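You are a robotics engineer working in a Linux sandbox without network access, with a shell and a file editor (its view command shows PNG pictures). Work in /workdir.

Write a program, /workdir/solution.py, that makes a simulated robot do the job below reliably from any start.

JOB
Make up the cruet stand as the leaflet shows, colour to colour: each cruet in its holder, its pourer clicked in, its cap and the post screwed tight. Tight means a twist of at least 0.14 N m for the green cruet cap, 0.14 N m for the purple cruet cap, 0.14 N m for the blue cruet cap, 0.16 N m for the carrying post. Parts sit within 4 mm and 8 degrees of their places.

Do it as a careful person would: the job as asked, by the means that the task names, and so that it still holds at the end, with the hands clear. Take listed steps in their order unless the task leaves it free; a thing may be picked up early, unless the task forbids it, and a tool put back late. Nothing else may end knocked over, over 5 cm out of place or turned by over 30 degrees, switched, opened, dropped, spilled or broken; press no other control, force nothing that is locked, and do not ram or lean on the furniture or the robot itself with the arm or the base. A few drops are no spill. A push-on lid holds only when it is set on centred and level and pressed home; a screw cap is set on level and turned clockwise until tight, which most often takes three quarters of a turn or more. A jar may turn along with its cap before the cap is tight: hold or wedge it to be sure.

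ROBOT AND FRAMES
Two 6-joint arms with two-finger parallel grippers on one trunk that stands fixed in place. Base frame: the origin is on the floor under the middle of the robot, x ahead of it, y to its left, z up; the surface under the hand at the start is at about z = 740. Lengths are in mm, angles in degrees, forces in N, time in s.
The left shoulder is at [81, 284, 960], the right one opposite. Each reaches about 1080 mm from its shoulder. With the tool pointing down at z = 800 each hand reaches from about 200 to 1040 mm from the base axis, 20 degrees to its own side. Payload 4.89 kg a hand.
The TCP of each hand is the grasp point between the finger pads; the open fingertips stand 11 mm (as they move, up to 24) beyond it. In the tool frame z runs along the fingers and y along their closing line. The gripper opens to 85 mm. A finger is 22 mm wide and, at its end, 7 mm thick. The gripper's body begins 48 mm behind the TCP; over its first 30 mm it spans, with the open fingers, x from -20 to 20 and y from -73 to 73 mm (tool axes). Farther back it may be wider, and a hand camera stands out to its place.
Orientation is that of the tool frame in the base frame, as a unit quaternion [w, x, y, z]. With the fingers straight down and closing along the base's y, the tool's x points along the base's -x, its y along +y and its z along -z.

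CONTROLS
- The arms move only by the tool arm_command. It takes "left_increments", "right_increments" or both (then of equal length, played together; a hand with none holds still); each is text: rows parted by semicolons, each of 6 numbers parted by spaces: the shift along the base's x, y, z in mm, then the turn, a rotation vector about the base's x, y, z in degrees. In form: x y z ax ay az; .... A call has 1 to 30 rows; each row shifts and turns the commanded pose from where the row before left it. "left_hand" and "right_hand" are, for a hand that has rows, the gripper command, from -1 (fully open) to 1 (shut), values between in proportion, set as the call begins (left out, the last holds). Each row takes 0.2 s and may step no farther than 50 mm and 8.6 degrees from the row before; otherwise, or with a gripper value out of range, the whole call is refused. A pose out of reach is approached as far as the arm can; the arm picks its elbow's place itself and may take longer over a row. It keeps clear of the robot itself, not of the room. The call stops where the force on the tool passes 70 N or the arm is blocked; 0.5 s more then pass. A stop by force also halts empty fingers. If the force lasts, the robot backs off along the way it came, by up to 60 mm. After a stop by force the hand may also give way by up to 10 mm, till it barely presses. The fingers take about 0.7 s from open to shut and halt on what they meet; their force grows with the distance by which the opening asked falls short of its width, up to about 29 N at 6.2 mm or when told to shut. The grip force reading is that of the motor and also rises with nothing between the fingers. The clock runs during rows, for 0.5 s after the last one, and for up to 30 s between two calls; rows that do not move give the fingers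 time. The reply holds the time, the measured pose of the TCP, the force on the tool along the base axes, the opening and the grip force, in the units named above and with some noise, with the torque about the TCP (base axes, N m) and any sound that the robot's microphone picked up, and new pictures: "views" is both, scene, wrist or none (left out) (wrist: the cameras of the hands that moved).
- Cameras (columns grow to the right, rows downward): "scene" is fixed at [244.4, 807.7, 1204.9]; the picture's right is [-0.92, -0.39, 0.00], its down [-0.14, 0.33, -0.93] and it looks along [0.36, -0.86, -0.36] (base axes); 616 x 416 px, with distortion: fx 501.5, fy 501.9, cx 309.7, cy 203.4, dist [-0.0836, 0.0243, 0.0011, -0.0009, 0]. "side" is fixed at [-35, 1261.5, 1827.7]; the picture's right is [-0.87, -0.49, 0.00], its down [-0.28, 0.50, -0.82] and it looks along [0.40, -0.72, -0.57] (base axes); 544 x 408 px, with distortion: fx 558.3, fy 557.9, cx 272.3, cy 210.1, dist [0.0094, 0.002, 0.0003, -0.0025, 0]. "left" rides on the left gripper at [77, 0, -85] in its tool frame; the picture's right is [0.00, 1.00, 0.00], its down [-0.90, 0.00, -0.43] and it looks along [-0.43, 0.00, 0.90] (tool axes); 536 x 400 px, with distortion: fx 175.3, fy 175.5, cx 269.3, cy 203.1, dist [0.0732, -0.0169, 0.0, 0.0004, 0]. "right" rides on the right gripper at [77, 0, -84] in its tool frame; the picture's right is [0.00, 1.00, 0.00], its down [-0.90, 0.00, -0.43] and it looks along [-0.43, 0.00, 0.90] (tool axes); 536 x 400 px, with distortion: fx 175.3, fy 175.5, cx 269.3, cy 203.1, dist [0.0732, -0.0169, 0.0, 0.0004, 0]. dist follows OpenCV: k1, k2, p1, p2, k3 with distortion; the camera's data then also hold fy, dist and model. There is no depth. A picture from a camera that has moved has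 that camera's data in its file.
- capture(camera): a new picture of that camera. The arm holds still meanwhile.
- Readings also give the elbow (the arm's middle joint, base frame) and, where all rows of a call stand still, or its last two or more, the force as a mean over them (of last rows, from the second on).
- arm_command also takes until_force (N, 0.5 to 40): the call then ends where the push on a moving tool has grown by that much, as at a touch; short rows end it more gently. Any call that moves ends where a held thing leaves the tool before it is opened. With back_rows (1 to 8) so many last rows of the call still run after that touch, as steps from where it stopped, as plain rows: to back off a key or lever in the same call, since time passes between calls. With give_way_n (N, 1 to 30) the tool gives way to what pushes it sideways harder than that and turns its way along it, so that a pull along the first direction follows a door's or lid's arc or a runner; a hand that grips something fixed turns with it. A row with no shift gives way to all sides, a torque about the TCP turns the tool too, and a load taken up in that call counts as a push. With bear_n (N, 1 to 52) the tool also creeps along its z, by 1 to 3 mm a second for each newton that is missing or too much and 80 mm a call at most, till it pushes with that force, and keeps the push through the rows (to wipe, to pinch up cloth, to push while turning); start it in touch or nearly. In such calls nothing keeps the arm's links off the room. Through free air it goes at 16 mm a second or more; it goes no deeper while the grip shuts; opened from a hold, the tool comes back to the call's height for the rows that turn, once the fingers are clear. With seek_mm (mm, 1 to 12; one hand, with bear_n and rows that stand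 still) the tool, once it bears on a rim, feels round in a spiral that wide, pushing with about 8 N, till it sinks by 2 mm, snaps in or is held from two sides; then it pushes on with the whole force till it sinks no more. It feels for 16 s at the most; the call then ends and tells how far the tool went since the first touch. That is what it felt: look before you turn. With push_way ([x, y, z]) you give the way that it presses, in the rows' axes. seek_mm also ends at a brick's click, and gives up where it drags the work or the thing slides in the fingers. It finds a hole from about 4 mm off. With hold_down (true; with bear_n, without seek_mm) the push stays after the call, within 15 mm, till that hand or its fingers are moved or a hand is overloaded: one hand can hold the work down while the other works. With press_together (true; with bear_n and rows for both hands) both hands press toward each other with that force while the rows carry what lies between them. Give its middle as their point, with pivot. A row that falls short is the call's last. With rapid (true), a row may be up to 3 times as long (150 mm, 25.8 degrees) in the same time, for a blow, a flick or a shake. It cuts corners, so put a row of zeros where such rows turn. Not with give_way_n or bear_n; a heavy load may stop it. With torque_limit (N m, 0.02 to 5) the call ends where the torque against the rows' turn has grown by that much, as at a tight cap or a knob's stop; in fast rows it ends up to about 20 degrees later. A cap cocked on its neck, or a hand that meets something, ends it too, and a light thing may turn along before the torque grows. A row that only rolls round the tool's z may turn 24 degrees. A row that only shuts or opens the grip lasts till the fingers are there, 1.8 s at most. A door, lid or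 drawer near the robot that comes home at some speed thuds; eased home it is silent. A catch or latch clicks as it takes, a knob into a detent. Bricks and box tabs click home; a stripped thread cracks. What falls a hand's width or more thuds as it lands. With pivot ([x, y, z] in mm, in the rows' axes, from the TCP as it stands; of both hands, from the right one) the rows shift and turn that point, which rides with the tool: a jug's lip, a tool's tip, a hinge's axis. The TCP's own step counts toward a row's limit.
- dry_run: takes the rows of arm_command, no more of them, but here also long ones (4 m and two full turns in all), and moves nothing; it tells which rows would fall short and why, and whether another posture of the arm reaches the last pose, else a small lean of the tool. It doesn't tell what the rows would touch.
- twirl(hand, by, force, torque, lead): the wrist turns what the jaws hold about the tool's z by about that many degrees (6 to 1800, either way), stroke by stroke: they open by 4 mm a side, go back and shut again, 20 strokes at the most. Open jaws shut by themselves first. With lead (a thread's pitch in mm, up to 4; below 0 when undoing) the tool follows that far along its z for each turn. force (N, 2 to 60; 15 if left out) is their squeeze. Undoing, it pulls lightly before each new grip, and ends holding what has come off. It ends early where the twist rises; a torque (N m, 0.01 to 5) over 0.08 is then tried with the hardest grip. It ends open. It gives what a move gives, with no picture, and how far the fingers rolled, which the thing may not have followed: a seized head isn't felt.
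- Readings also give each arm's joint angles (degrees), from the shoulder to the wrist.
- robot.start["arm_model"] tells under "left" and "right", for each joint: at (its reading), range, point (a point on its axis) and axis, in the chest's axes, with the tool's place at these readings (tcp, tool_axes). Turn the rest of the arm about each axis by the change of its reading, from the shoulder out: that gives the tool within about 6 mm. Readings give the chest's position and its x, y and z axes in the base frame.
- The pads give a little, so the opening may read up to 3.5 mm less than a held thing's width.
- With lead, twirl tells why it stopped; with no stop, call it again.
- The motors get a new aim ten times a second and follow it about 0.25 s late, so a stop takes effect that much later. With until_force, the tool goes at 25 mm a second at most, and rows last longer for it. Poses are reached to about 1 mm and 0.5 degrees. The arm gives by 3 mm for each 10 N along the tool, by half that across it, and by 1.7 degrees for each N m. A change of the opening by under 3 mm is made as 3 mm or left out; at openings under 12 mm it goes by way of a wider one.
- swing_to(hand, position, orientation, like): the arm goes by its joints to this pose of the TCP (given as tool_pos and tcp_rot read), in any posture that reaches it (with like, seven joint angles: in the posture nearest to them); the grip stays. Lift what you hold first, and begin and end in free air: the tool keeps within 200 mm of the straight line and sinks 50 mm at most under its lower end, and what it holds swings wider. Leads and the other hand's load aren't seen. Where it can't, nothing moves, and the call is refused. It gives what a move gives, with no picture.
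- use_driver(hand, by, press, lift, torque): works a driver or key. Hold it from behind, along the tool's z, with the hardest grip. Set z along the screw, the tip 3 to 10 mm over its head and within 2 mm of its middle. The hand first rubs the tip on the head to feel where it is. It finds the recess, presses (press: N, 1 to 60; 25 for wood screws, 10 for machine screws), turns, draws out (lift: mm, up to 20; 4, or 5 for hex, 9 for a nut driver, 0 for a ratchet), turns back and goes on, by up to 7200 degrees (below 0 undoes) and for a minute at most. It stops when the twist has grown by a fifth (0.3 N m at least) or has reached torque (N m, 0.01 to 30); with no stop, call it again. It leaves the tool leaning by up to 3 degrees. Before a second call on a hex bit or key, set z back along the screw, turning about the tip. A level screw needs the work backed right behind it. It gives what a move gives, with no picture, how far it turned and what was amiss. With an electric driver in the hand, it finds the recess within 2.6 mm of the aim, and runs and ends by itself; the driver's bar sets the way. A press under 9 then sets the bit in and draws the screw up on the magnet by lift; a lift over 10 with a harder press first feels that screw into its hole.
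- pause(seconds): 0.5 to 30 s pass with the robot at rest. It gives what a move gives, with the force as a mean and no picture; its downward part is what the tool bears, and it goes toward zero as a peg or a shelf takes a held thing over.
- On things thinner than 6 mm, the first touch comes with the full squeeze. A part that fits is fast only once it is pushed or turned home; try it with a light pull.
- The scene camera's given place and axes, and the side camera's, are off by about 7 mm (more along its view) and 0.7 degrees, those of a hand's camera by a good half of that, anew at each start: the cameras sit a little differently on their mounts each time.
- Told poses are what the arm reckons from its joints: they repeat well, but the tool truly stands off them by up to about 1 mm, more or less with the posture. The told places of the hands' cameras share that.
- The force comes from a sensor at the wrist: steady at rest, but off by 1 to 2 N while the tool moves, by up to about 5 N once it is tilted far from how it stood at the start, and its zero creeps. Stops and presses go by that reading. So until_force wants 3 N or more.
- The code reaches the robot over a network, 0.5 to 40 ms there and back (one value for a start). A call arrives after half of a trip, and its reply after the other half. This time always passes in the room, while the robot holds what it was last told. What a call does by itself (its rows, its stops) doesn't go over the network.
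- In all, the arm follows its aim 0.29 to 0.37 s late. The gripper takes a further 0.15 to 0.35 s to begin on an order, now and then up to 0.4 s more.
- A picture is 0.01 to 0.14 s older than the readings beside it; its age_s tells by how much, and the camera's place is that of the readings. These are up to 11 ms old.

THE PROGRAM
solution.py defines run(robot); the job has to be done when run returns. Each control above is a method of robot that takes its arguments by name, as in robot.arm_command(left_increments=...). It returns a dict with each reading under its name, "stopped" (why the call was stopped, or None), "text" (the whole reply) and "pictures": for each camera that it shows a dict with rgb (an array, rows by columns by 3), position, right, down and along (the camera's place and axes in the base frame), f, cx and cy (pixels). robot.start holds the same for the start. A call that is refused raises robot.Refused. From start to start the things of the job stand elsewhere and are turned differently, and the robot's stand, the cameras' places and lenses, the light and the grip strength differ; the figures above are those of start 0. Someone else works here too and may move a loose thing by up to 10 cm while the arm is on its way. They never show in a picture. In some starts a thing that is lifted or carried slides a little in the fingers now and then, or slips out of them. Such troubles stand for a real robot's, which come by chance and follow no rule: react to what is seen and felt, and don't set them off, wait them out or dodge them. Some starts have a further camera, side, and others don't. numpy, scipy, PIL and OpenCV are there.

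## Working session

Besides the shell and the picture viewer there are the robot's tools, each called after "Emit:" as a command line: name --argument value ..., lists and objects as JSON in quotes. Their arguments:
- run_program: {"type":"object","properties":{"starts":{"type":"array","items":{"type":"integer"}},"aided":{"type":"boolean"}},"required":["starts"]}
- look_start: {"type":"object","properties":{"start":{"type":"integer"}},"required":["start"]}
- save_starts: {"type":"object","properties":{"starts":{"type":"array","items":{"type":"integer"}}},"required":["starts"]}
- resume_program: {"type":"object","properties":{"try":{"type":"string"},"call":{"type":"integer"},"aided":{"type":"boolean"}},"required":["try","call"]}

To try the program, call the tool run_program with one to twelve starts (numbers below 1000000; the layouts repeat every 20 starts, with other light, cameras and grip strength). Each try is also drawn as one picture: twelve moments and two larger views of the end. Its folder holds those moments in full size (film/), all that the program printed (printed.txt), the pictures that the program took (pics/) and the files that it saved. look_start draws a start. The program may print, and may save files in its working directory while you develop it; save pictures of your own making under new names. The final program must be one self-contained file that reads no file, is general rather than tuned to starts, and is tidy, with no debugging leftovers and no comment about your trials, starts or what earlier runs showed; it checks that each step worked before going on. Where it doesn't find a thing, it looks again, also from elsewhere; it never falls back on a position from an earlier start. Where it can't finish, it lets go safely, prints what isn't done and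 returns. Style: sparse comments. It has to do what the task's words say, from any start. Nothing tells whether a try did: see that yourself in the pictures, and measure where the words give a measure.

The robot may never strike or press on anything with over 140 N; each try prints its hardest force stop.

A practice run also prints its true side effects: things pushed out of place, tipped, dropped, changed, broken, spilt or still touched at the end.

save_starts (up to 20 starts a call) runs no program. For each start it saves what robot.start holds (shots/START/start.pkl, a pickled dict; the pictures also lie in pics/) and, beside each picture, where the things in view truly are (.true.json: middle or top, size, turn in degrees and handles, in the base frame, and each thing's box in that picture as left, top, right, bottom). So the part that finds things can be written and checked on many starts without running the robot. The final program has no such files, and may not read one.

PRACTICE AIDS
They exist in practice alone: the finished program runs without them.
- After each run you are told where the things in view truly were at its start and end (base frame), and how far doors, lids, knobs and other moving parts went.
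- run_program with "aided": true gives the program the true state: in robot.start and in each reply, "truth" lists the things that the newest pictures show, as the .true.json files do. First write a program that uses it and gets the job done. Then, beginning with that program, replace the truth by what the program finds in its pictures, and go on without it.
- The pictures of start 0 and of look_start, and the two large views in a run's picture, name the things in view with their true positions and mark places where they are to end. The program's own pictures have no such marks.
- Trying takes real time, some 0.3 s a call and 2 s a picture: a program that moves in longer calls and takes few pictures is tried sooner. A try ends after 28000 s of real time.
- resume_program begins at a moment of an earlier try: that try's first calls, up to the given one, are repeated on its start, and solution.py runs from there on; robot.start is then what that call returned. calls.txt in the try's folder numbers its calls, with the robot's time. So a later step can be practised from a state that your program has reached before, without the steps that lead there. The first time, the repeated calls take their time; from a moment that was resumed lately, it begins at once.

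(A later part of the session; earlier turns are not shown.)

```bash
            holder = turn(yaw) @ [HOLDER_RADIUS, 0, STAND_DECK]
            cruet = Part(f"{colour} cruet", cruet_shape(colour), self.stand, holder, 78, 55, yaw=yaw)
            pourer = Part(f"{colour} pourer", pourer_shape(colour), cruet, 104 * UP, 34, 13.2, proud=1)
            self.cruets.append(cruet)
            self.pourers.append(pourer)
            self.caps.append(Part(f"{colour} cap", cap_shape(colour), pourer, -5.7 * UP, 40, 22, proud=5.4, pitch=3))
        self.post = Part("post", post_shape(), self.stand, STAND_DECK * UP, 182, 168, proud=5.3, pitch=1.3)
        self.parts = [*self.cruets, self.post, *self.caps, *self.pourers]

    def others(self, *but):
        """All things whose place is known, apart from those given and those in a hand."""
        but += tuple(arm.load for arm in self.arms)
        return [thing for thing in (self.stand, *self.parts, *self.trays) if thing.pos is not None and thing not in but]

    def obstacles(self, *but):
        return np.vstack([np.empty((0, 3))] + [thing.world(thing.shape.cloud) for thing in self.others(*but)])

    # ------------------------------------------------------------ getting about

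    def floor(self, arm, cloud, pos, yaw, tilt, opening):
        """The least height at which the hand and its load clear all that is under them."""
        boxes = arm.boxes(attitude(0, tilt), opening)
        low, high = boxes.min(1)[:, None] - self.MARGIN, boxes.max(1)[:, None] + self.MARGIN
        points = (cloud - pos * [1, 1, 0]) @ turn(yaw)
        points = points[(np.abs(points[:, :2]) < np.abs(boxes[..., :2]).max() + self.MARGIN).all(1)]
        under = ((points[:, :2] > low[..., :2]) & (points[:, :2] < high[..., :2])).all(2)
        return (np.where(under, points[:, 2], 0).max(1, initial=TABLE + 20) - low[:, 0, 2]).max()

    def travel(self, arm, goal, yaw=0, tilt=0, opening=None):
        """Go round or over everything to the goal, or to the lowest clear place above it."""
        cloud, start, goal = self.obstacles(), arm.aim, np.array(goal, float)
        widest = max(arm.opening, opening or 0)
        distance = length((goal - start)[:2])
        count = int(max(distance / 16, np.hypot(yaw - arm.yaw, tilt - arm.tilt) / 6.5)) + 2
        shares = np.linspace(0, 1, count)
        yaws, tilts = arm.yaw + (yaw - arm.yaw) * shares, arm.tilt + (tilt - arm.tilt) * shares
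        routes = []
        for bow in (0, 0.2, -0.2, 0.4, -0.4) if arm.load and distance > 100 else (0,):
            way = start + np.outer(shares, goal - start) + np.outer(bow * np.sin(np.pi * shares), np.cross(UP, goal - start))
            floors = np.array([self.floor(arm, cloud, *pose, widest) for pose in zip(way, yaws, tilts)])
            ceilings = np.array([arm.ceiling(p, attitude(y, t)) for p, y, t in zip(way, yaws, tilts)])
            needed = np.array([floors[max(i - 2, 0):i + 3].max() for i in range(count)])
            needed = np.maximum(needed, way[:, 2] if arm.load else max(start[2], goal[2]))
            needed = np.minimum(np.maximum.accumulate(needed), np.maximum.accumulate(needed[::-1])[::-1])
            way[:, 2] = np.minimum(needed, ceilings)
            short = max((floors - ceilings).max(), 0)
            routes.append((20 * short + way[:, 2].max() + abs(bow) * distance / 3, short, way, floors[-1]))
        _, short, way, lowest = min(routes, key=lambda route: route[0])
        if short > self.MARGIN / 2:
            raise Trouble(f"no clear way within reach of the {arm.side} arm")
        if way[0, 2] > start[2] + 5:
            arm.shift(way[0], 25)
        poses = list(zip(way, yaws, tilts))
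        arm.move(poses[1:] if arm.load else poses[2:-1:2] + poses[-1:], opening=opening)
        if way[-1, 2] > max(goal[2], lowest) + 3:
            arm.shift(np.r_[goal[:2], max(goal[2], lowest)], 25)

    def park(self, arm):
        spot = np.array([430, -380 * arm.inward, TABLE + 310])
        if length(arm.pos - spot) > 20:
            self.travel(arm, spot)

    def arm_for(self, part):
        """The arm that best reaches both the part and its seat; the other one is sent aside."""
        def ease(arm):
            places = (part.middle, part.base.world(part.seat))
            return min(arm.ceiling(places[0], attitude(0)), arm.ceiling(places[1], attitude(0)) + 100)
        worse, better = sorted(self.arms, key=ease)
        self.park(worse)
        return better

    # ------------------------------------------------------------ finding things

    def spot(self, thing, template, least):
        found = search(thing, template, self.others(thing))
        if not found or found[0][0] < least:
            return False
        self.relocate(thing, found[0][1])
        return True

    def relocate(self, thing, to):
        """Give a thing a new pose, and with it all that is mounted on it."""
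        rot = to.rot @ thing.rot.T
        for part in self.mounted:
            if part.base is thing:
                moved = copy(part)
                moved.pos, moved.rot = to.pos + rot @ (part.pos - thing.pos), rot @ part.rot
                self.relocate(part, moved)
        thing.pos, thing.rot = to.pos, to.rot

    def refine(self, thing, shots, give, least=0.4):
        """Fit a thing anew near where it is thought to be; False if the pictures don't show it there."""
        guess = copy(thing)
        if fit([guess], shots, self.others(thing), give) < least:
            return False
        self.relocate(thing, guess)
        return True

    def survey(self, things, round_=0, shots=()):
        """Look over the whole table with both hands, from other places in each round, for the things."""
        shots = list(shots)
        views = [((500, 260, 320, 0, 15), (560, 130, 290, 0, 10)), ((600, 330, 270, 0, 0), (640, 60, 270, 0, 0)),
                 ((460, 380, 250, 30, 10), (420, 100, 250, 0, 20)), ((720, 300, 270, 60, 0), (700, 100, 270, -60, 0))]
        for arm, other in (self.arms, self.arms[::-1]) if not shots else ():
            self.park(other)
            for x, y, z, yaw, tilt in views[round_ % len(views)]:
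                self.travel(arm, [x, -y * arm.inward, TABLE + z], yaw * arm.inward, tilt, 70)
                shots.append(arm.look())
        template = Template(shots, (620, 0), (340, 600), 4)
        for thing in things:
            self.spot(thing, template, 0.35)
        return shots

    def find(self, thing):
        for round_ in range(4):
            if thing.pos is None:
                self.survey([thing], round_)
        if thing.pos is None:
            raise Trouble(f"the {thing.name} is nowhere to be seen")

    def peer(self, arm, thing, opening=None):
        """Two close pictures of a thing, one aslant and one from above it."""
        top = np.r_[thing.middle[:2], thing.world(thing.shape.cloud)[:, 2].max()]
        shots = []
        for offset, tilt in (([-15, -50 * np.sign(top[1] - self.stand.pos[1]), 55], 20), ([0, 0, 45], 0)):
            self.travel(arm, top + offset, 0, tilt, opening)
            shots.append(arm.look())
        return shots

    def locate(self, part):
        """Go to a part and measure it closely; returns the arm and its pictures."""
        misses = 0
        for _ in range(7):
            self.find(part)
            arm, expected = self.arm_for(part), part.middle
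            shots = self.peer(arm, part, min(part.shape.width + 24, 70))
            template = Template(shots, expected, (150, 150), 2.5)
            if not self.spot(part, template, 0.5):
                misses += 1
                if misses % 2 == 0:
                    part.pos = None
            elif length(part.middle - expected) < 25:
                for other in self.others(part, self.stand, *self.mounted, *self.trays):
                    if length(other.middle - expected) < 150 and not self.refine(other, shots, (2, 2, 1, 0, 0, 0), 0.3):
                        self.spot(other, template, 0.7)
                return arm, shots
        raise Trouble(f"the {part.name} can't be made out")

    def track_stand(self, arm, shots):
        """Measure the stand again; False if it had to be looked for."""
        if self.refine(self.stand, shots, (3, 3, 0, 0, 0, 2)):
            return True
        for offsets in (((-60, 50), (-40, -50)), ((-130, 60), (-130, -60)), ((-30, 110), (-30, -110))):
            shots = []
            for offset in offsets:
                self.travel(arm, self.stand.pos + [*offset, 240], 0)
                shots.append(arm.look())
            if self.spot(self.stand, Template(shots, self.stand.pos, (150, 150), 3), 0.4):
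                return False
        raise Trouble("the stand can't be made out")

    def calibrate(self):
        """Find everything, and learn on the stand how each hand's camera really sits."""
        shots = self.survey([self.stand, *self.cruets, self.post])
        self.find(self.stand)
        for arm, other in (self.arms[::-1], self.arms):
            self.park(other)
            for _ in range(3):
                views = []
                for out, height, yaw, tilt in ((0, 250, 0, 0), (20, 150, 75, 0), (20, 150, -75, 0), (-70, 140, 0, 25)):
                    self.travel(arm, self.stand.pos + turn(yaw) @ [out, 0, height], yaw, tilt, 85)
                    views.append(arm.look())
                arm.camera.error, guess = np.zeros(6), copy(self.stand)
                fit([guess], views, [], (10, 10, 3, 0, 0, 5), (8, 5, 3, 2, 2), camera=arm.camera)
                if all(fit([copy(guess)], [view], [], np.zeros(6), (2,)) > 0.4 for view in views):
                    self.relocate(self.stand, guess)
                    shots += [views[0], views[3]]
                    break
                arm.camera.error = np.zeros(6)
                self.track_stand(arm, views[-1:])
            else:
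                raise Trouble(f"the {arm.side} camera could not be calibrated")
        self.survey([*self.parts, *self.trays], shots=shots)

    # ------------------------------------------------------------ taking and putting down

    def grasps(self, part, slant=0):
        """Ways to take a part: TCP, yaw, tilt, the width between the pads, and how much it is liked."""
        shape, heading = part.shape, bearing(part.rot[:, 2])
        if part.lean < 45:
            yaws = bearing(part.rot[:, 0]) + np.arange(0, 360, 90) if shape.period else np.arange(-90, 91, 15)
            return [(part.at(part.grip), yaw, 0, shape.width, -abs(yaw) / 40) for yaw in wrap(yaws) if abs(yaw) < 135]
        ways = [(heading + 180, part.waist, shape.width, 0)]
        if not slant:
            ways += [(heading, part.waist, shape.width, 0)]
            ways += [(heading + side, shape.height / 2, shape.height, -3) for side in (90, -90) if shape.height < 60]
        bite = min(shape.width / 2 - (7 if slant else 3.5), 10)
        return [(part.at(waist) + (bite - fingertip(width)) * attitude(yaw, slant)[:, 2], wrap(yaw), slant, width,
                 liking - abs(wrap(yaw)) / 60) for yaw, waist, width, liking in ways if abs(wrap(yaw)) < 135]

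    def take(self, arm, part, shots, grasps):
        cloud = self.obstacles(part)

        def merit(choice):
            (pos, yaw, tilt, width, liking), spare = choice
            return min(gap(cloud, arm.boxes(attitude(yaw, tilt), width + spare) + pos), 9) + liking + spare / 5
        (pos, yaw, tilt, width, _), spare = max(((grasp, spare) for grasp in grasps for spare in (8, 13, 20)), key=merit)
        along = attitude(yaw, tilt)[:, 2]
        above = pos - along * (part.world(part.shape.cloud)[:, 2].max() + 40 - pos[2]) / -along[2]
        self.travel(arm, above, yaw, tilt, width + spare)
        if not self.refine(copy_of := part, [arm.look()], np.zeros(6), 0.3):
            raise Trouble(f"the {part.name} is no longer where it was")
        arm.shift(above)
        if arm.feel(pos, 4, 5):
            if length(arm.pos - pos) > 5:
                raise Trouble(f"the fingers met something at the {part.name}")
            arm.shift(arm.pos + 1.5 * UP)
        shot = arm.look()
        if fit([copy(part)], [shot], self.others(part), (1, 1, 1, 0, 0, 0), (2, 2)) < 0.35:
            raise Trouble(f"the {part.name} is no longer where it was")
        self.refine(part, shots + [shot], (1, 1, 1, 0, 0, 0))
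        arm.grip(0)
        if abs(arm.opening - width) > 3.5:
            arm.grip(width + spare)
            raise Trouble(f"the fingers did not close on the {part.name}")
        across = arm.rot[:, 1]
        part.pos = part.pos - across * ((part.middle - arm.pos) @ across)
        arm.hold(part)
        arm.load_rot = attitude(yaw, tilt).T @ part.rot

    def check_load(self, arm, shot):
        """See whether the load has slid or swung in the fingers, and allow for that."""
        part, shot = arm.load, copy(shot)
        guess, shot.load = copy(part), []
        quality = fit([guess], [shot], [], (1.5, 0, 5, 0, 4, 0), (8, 5, 3, 2), axes=arm.rot)
        swing = Rotation.from_matrix(guess.rot @ part.rot.T).magnitude()
        if quality > 0.4 and (length(guess.at(part.waist) - part.at(part.waist)) > 3 or swing > np.radians(5)):
            part.pos, part.rot = guess.pos, guess.rot
            arm.hold(part)

    def setting(self, arm, place, yaws):
        """The hand's pose that stands its load on the place, at the best of the yaws."""
        _, _, up = axis = arm.load_rot[:, 2]
        tilt = -bearing([-up, axis[0]])
        tilt, cloud = -tilt * (abs(tilt) > 2), self.obstacles()

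        def pose(yaw):
            return place - attitude(yaw, tilt) @ arm.load_pos, yaw, tilt

        def merit(yaw):
            hand = np.array(hand_boxes(arm.opening + 14)) @ attitude(yaw, tilt).T + pose(yaw)[0]
            return min(gap(cloud, hand), 12) - abs(yaw) / 30 - abs(yaw - arm.yaw) / 60
        return pose(max((yaw for yaw in yaws if abs(yaw) <= 135), key=merit))

    def free_spot(self, arm):
        """A place on the table before the stand with room for a leaning hand on either side."""
        cloud = self.obstacles()
        wish = np.array([max(self.stand.pos[0] - 210, 410), -150 * arm.inward, self.stand.pos[2]])
        spots = [wish + [x, y, 0] for x in (0, -30, -60, 30) for y in (0, 40, -40, 90, 140) if wish[0] + x > 395]
        room = block((-45, 45), (-130, 130), (-5, 200))
        return max(spots, key=lambda spot: min(gap(cloud, room + spot), 25) - length(spot - wish) / 10)

    def set_down(self, arm, pos, yaw, tilt):
        """Lower the load to the table with the TCP at pos, let go and draw back."""
        part = arm.load
        self.travel(arm, pos, yaw, tilt)
        arm.shift(pos + 8 * UP, 15)
        if not arm.feel(pos - 8 * UP, 3, 2):
            raise Trouble(f"the {part.name} met no table")
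        arm.grip(arm.opening + 16)
        arm.shift(arm.pos - 45 * arm.rot[:, 2], 12)

    def put_aside(self, arm, swivel=0):
        """Put the load on a free spot as it hangs, but turned by swivel."""
        part, rot = arm.load, attitude(arm.yaw + swivel, arm.tilt)
        points = (part.shape.cloud @ arm.load_rot.T + arm.load_pos) @ rot.T
        waist = rot @ (arm.load_pos + arm.load_rot[:, 2] * part.waist)
        self.set_down(arm, self.free_spot(arm) - [*waist[:2], points[:, 2].min()], arm.yaw + swivel, arm.tilt)

    def stand_up(self, arm, part, shots):
        """One step toward standing a fallen part up: lay it out on a free spot, or from there swing it upright."""
        yaw = 90 * arm.inward
        askew = wrap(yaw + 180 - bearing(part.rot[:, 2]))
        pos, part.pos = part.pos, None
        spot, part.pos = self.free_spot(arm), pos
        if abs(askew) > 30 or length((part.at(part.waist) - spot)[:2]) > 45:
            def winding(grasp):
                return min(abs(wrap(grasp[1] + askew)), 180)
            self.take(arm, part, shots, [(*grasp[:4], grasp[4] - 6 * (winding(grasp) > 135)) for grasp in self.grasps(part)])
            self.put_aside(arm, np.clip(wrap(arm.yaw + askew), -135, 135) - arm.yaw)
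        else:
            self.take(arm, part, shots, self.grasps(part, 40))
            arm.shift(arm.aim + (part.waist + 25) * UP, 15)
            self.check_load(arm, arm.look())
            self.set_down(arm, *self.setting(arm, spot, [yaw]))

    def fetch(self, part):
        """Get the part upright in a hand."""
        for _ in range(8):
            arm, shots = self.locate(part)
            try:
                if part.lean > 45:
                    self.stand_up(arm, part, shots)
                else:
                    self.take(arm, part, shots, self.grasps(part))
                    return arm
            except Trouble as trouble:
                self.recover(trouble)
        raise Trouble(f"the {part.name} could not be picked up")

    def recover(self, trouble):
        print(f"{trouble}")
        for arm in self.arms:
            if arm.load:
                self.put_aside(arm)
            elif arm.pos[2] < TABLE + 200:
                arm.shift(arm.pos - 30 * arm.rot[:, 2] * (abs(arm.tilt) > 10) + 10 * UP, 10)

    # ------------------------------------------------------------ fitting

    def aim(self, arm, part):
        """Bring the part over its seat, measure both, and return the hand's pose with the part resting on it."""
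        def target():
            holder = bearing(part.base.rot[:, 0]) + part.yaw
            yaws = wrap(holder + np.arange(0, 360, 90)) if part.shape.period else [arm.yaw, *range(-90, 91, 30)]
            return self.setting(arm, part.base.world(part.seat) + part.proud * UP, yaws)

        for _ in range(4):
            pos, yaw, tilt = target()
            shots = []
            for aside in (0,) if part.base is self.stand else (45, 0):
                self.travel(arm, pos + turn(yaw) @ [0, -aside * arm.inward, 0], yaw, tilt)
                shots.append(arm.look())
            self.check_load(arm, shots[-1])
            if self.track_stand(arm, shots[-1:]):
                self.refine(part.base, shots, (1.5, 1.5, 0, 0, 0, 0), 0.3)
                better = target()
                if length(better[0] - pos) < 6 and np.hypot(better[1] - yaw, better[2] - tilt) < 4:
                    return better
        raise Trouble(f"the {part.name} could not be brought over its seat")

    def insert(self, arm, part):
        """Lower the part into its seat; if it lands on the rim, feel round for the way in."""
        for radius, count in ((0, 1), (0, 1), (1.7, 6), (3.4, 8)):
            pos, yaw, tilt = self.aim(arm, part)
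            height = arm.aim[2]
            for angle in np.linspace(0, 360, count, endpoint=False):
                goal = pos + turn(angle) @ [radius, 0, 0]
                arm.move([(np.r_[goal[:2], height - 5], yaw, tilt)], 5)
                drift = (arm.pos - arm.aim) * [1, 1, 0]
                if not arm.feel(goal - drift - 12 * UP, 5):
                    raise Trouble(f"the {part.name} met no seat")
                if abs(arm.pos[2] - goal[2]) < 4:
                    return
                arm.shift(np.r_[arm.pos[:2], height - 5], 8)
        raise Trouble(f"the {part.name} does not go in")

    def click(self, arm, part):
        """Press a pourer home, with the fingertips on its collar."""
        collar = part.at(17.5 + fingertip(14))
        arm.grip(40)
        arm.move([(np.r_[arm.pos[:2], collar[2] + 18], arm.yaw, 0)], 10)
        arm.shift(collar + 16 * UP, 10, opening=14)
        unloaded = arm.force[2]
        if not arm.feel(collar - 8 * UP, 4) or abs(arm.pos[2] - collar[2]) > 5:
            raise Trouble(f"the {part.name} is not in the neck")
        for _ in range(14):
            if "snap" in arm.sounds or arm.force[2] - unloaded > 52:
                break
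            arm.follow([(arm.aim - 3 * UP, arm.yaw, 0)])
        arm.shift(np.r_[arm.aim[:2], collar[2] + 20], 8)
        if "snap" not in arm.sounds:
            raise Trouble(f"the {part.name} did not click")

    def screw(self, arm, part):
        """Turn a cap or the post down until it is tight, then measure its twist."""
        home = part.base.world(part.seat) + part.grip * UP
        if abs(arm.tilt) > 2 or length(arm.pos - home - part.proud * UP) > 3:
            arm.grip(part.shape.width + 16)
            arm.move([(home + part.proud * UP, arm.yaw, 0)], 8)
        arm.load, turns, start = None, 0, arm.pos[2]
        while turns < part.proud / part.pitch + 2:
            turns += 1
            if "rose to the torque" in arm.twirl(by=360, force=15, torque=self.TORQUE, lead=part.pitch):
                if start - arm.pos[2] > part.proud - 2.5 and self.twist(arm, part) > self.TORQUE - 0.03:
                    return
        part.pos = home + (arm.pos[2] - start + part.proud - part.grip) * UP
        arm.twirl(by=-360 * min(turns, 5), force=15, lead=-part.pitch)
        arm.grip(part.shape.width + 16)
        raise Trouble(f"the {part.name} did not screw down")

    def twist(self, arm, part):
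        """The twist that a screwed part stands, in N m."""
        arm.grip(0)
        arm.wait()
        rest, twist = arm.moment[2], 0
        for _ in range(20):
            arm.follow([(arm.aim, arm.yaw - 1, 0)])
            twist = arm.moment[2] - rest
            if twist > self.TORQUE - 0.03:
                break
        arm.grip(part.shape.width + 16)
        return twist

    def confirm(self, arm, part):
        """See that the part sits on its seat."""
        part.pos, part.rot = part.base.world(part.seat), part.base.rot @ turn(part.yaw)
        shots = self.peer(arm, part)
        self.track_stand(arm, shots)
        seen = self.refine(part, shots, (2, 2, 3, 0, 0, 3 * bool(part.shape.period)))
        if not seen or length(part.pos - part.base.world(part.seat)) > 3.8:
            raise Trouble(f"the {part.name} is not seen on its seat")
        part.pos[2] = part.base.world(part.seat)[2]

    def mount(self, part):
        for _ in range(4):
            try:
                arm = self.fetch(part)
                arm.sounds = ""
                self.insert(arm, part)
                if part.pitch:
                    self.screw(arm, part)
                elif part.proud:
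                    self.click(arm, part)
                else:
                    arm.grip(part.shape.width + 15)
                self.confirm(arm, part)
                self.mounted.append(part)
                return
            except Trouble as trouble:
                self.recover(trouble)

    def assemble(self):
        self.calibrate()
        for cruet in sorted(self.cruets, key=lambda part: self.arms[0].ceiling(part.base.world(part.seat), attitude(0))):
            self.mount(cruet)
        for part in [*sorted(self.pourers, key=lambda part: part.lean), *self.caps, self.post]:
            if part.base in (self.stand, *self.mounted):
                self.mount(part)


def run(robot):
    job = Job(robot)
    try:
        job.assemble()
    except (Trouble, robot.Refused) as trouble:
        print(f"Giving up: {trouble}")
    for arm in job.arms:
        try:
            if arm.load:
                job.put_aside(arm)
            job.park(arm)
        except (Trouble, robot.Refused) as trouble:
            print(trouble)
    missing = [part.name for part in job.parts if part not in job.mounted]
    print("Not done: " + ", ".join(missing) if missing else "The cruet stand is made up.")
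E
sed -i 's/self.refine(copy_of := part,/self.refine(part,/' p2.py
cat > dbg.py <<'E'


# ======== development hooks
import pickle as _pk, time as _tm, traceback as _tb, os as _os
np.set_printoptions(precision=1, suppress=True, linewidth=200)
_T = {}; _N = [0]; _S = dict(t=0, job=None, save=SAVE if 'SAVE' in globals() else False)
_NAMES = {'blue cruet': 'vinegar cruet', 'green cruet': 'light soy cruet', 'purple cruet': 'dark soy cruet', 'stand': 'cruet stand', 'post': 'carrying post'}
def _tn(n): return _NAMES.get(n, n.replace(' cap', ' cruet cap'))
_LOG = open('log.txt', 'w')
def _p(*a):
    print('%6.1f' % _S['t'], *a, file=_LOG, flush=True)
def _err(t):
    r = _T.get(_tn(t.name))
    if r is None or t.pos is None: return '?'
    return '%s tilt %d/%d' % (t.middle - r['centre'], t.lean, r['tilt'])
class _Rob:
    def __init__(s, r): s._r = r; s.start = r.start; s.Refused = r.Refused; s.n = 0
    def __getattr__(s, k):
        f = getattr(s._r, k)
        def g(**a):
            rep = f(**a); s.n += 1; _S['t'] = rep.get('time_s', _S['t']); _S['n'] = s.n
            for t in rep.get('truth') or []:
                o = _T.get(t['name']); held = [_tn(x.load.name) for x in _S['job'].arms if x.load]
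                if o and t['name'] not in held and (length(np.subtract(o['centre'], t['centre'])) > 4 or abs(o['tilt'] - t['tilt']) > 3): _p('   TRUTH', t['name'], o['centre'], '->', t['centre'], t['tilt'])
                _T[t['name']] = t
            for l in rep['text'].splitlines():
                if l.startswith('heard'): _p('   ', l)
            if rep.get('stopped') and 'as much as was asked' not in rep['stopped']: _p('    stopped:', rep['stopped'][:150])
            if k == 'capture': _S['pic'] = dict(rep['pictures'][a['camera']], truth=rep.get('truth'))
            return rep
        return g
def _wrap(cls, name, after=None, before=None):
    f = getattr(cls, name)
    def g(self, *a, **k):
        if before: before(self, *a, **k)
        r = f(self, *a, **k)
        if after: after(r, self, *a, **k)
        return r
    setattr(cls, name, g)
def _look(shot, arm):
    _N[0] += 1; shot.n = _N[0]
    if _S['save']:
        d = _S['pic']; d['hand'] = (arm.pos, arm.rot, float(arm.opening)); d['cam'] = (arm.camera.white, arm.camera.error); d['side'] = arm.side
        d['world'] = {t.name: (t.pos, t.rot) for t in [_S['job'].stand, *_S['job'].parts, *_S['job'].trays]}; d['load'] = arm.load and arm.load.name
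        d['rgb'] = cv2.imencode('.png', d['rgb'])[1]; _pk.dump(d, open('s%03d.pkl' % _N[0], 'wb'))
_wrap(Arm, 'look', _look)
_fit0, _search0 = fit, search
def fit(things, shots, others, give, *a, **k):
    m0, r0 = things[0].middle, things[0].rot; q = _fit0(things, shots, others, give, *a, **k)
    if not _S.get('in'):
        ax = k.get('axes', np.eye(3))
        _p('      fit%s' % ('-held' if 'axes' in k else ''), things[0].name, [s.n for s in shots], 'q %.2f' % q, 'moved', (things[0].middle - m0) @ ax, 'rot', Rotation.from_matrix(things[0].rot @ r0.T).as_rotvec(degrees=True) @ ax, 'err', _err(things[0]))
    return q
def search(thing, template, others):
    _S['in'] = 1; t0 = _tm.process_time(); r = _search0(thing, template, others); _S['in'] = 0
    alt = [x for x in r if length(x[1].middle - r[0][1].middle) > 8 or x[1].rot[:, 2] @ r[0][1].rot[:, 2] < 0.9]
    _p('    search', thing.name, [s.n for s in template.shots], 'q %.2f alt %.2f' % (r[0][0], alt[0][0] if alt else 0) if r else 'none', 'err', _err(r[0][1]) if r else '', 'cpu %.1f' % (_tm.process_time() - t0))
    return r
_wrap(Job, 'mount', before=lambda j, p: _p('MOUNT', p.name, 'call', _S.get('n')))
_wrap(Job, 'take', lambda r, j, a, p, *_: _p('  took', p.name, a.side, 'yaw %.0f tilt %.0f w %.1f' % (a.yaw, a.tilt, a.opening), 'load', a.load_pos, 'call', _S['n']))
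_wrap(Job, 'recover', before=lambda j, t: _p('TROUBLE', t, 'call', _S['n']))
_wrap(Job, 'twist', lambda r, j, a, p: _p('  twist %.2f' % r, a.pos))
_wrap(Job, 'aim', lambda r, j, a, p: _p('  aim', r[0], 'yaw %.0f tilt %.0f' % r[1:], 'load err', _err(p), 'base err', _err(p.base)))
_wrap(Job, 'click', lambda r, j, a, p: _p('  clicked at %.0f N' % _S.pop('fmax', 0)), lambda *a: _S.pop('fmax', 0))
_wrap(Arm, 'feel', lambda r, a, pos, *_: _p('  feel', r, 'at', a.pos, 'from goal', a.pos - pos, 'F', a.force))
_wrap(Arm, 'twirl', lambda r, a, **k: _p('  twirl', a.pos, 'yaw %.0f' % a.yaw, [l[:60] for l in r.splitlines() if 'rolled' in l]))
_wrap(Arm, 'read', lambda r, a, rep: _S.update(fmax=max(_S.get('fmax', 0), length(a.force))))
_wrap(Arm, 'follow', lambda r, a, poses, *x, **k: r and length(a.pos - a.aim) > 2.5 and length(a.force) < 6 and _p('    off', a.pos - a.aim, 'at', a.pos))
_wrap(Job, '__init__', lambda r, j, rob: _S.update(job=j))
_run0 = run
def run(robot):
    try: _run0(_Rob(robot))
    finally: _p('END cpu %.0f' % _tm.process_time())
E
cat > mk.sh <<'E'
#!/bin/sh
# mk.sh [dbg|save]: assemble solution.py
cat p1.py p2.py > solution.py
[ "$1" = save ] && echo "SAVE = True" >> solution.py
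[ -n "$1" ] && cat dbg.py >> solution.py
[ -n "$2" ] && cat "$2" >> solution.py
python -m pyflakes solution.py 2>/dev/null | head; python -c "import ast;ast.parse(open('solution.py').read())"; wc -l solution.py
E
chmod +x mk.sh; ./mk.sh save; export OMP_NUM_THREADS=1; timeout 100 python t4.py 47 | sed 's/np.float32//g; s/array//g' | cut -c1-150
```

```text
1146 solution.py
time 5.47625732421875 1.4030275344848633
('wide', 'cruet') good min 0.48 med 0.58 bad max 0.28 margin 0.30 [-0.23  1.06 -0.17  0.02] [0.36 0.43 0.3  0.2 ]
('wide', 'post') good min 0.94 med 0.94 bad max 0.06 margin 0.88 [-0.32  1.54 -0.52  0.  ] [0. 0. 0. 0.]
('wide', 'cap') good min 0.73 med 0.74 bad max 0.53 margin 0.21 [ 1.13  0.5  -1.05  0.  ] [0.63 0.78 0.26 0.  ]
('wide', 'pourerL') good min 0.87 med 0.87 bad max 0.66 margin 0.21 [-0.47  0.35  0.5  -1.07] [0. 0. 0. 0.]
('wide', 'pourer') good min 0.73 med 0.76 bad max 0.62 margin 0.13 [ 1.16  0.77 -0.5   0.  ] [0.02 0.   0.16 0.  ]
('wide', 'tray') good min 0.40 med 0.45 bad max 0.26 margin 0.23 [3.59 4.32 0.72 0.43] [0.28 3.59 0.   0.45]
('near', 'cruet') good min 0.85 med 0.86 bad max 0.25 margin 0.65 [-0.47  0.81  0.54 -0.12] [0.33 0.18 0.39 0.12]
('near', 'post') good min 0.90 med 0.90 bad max 0.14 margin 0.75 [ 0.19  1.15 -0.13  0.  ] [0. 0. 0. 0.]
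('near', 'pourerL') good min 0.86 med 0.86 bad max 0.57 margin 0.30 [-0.86  1.15  1.97 -0.31] [0. 0. 0. 0.]
('near', 'pourer') good min 0.90 med 0.90 bad max 0.60 margin 0.30 [-0.59  1.26  2.09  0.  ] [0. 0. 0. 0.]
('near', 'cap') good min 0.74 med 0.74 bad max 0.32 margin 0.43 [ 0.46  0.34 -0.66  0.  ] [0. 0. 0. 0.]
```

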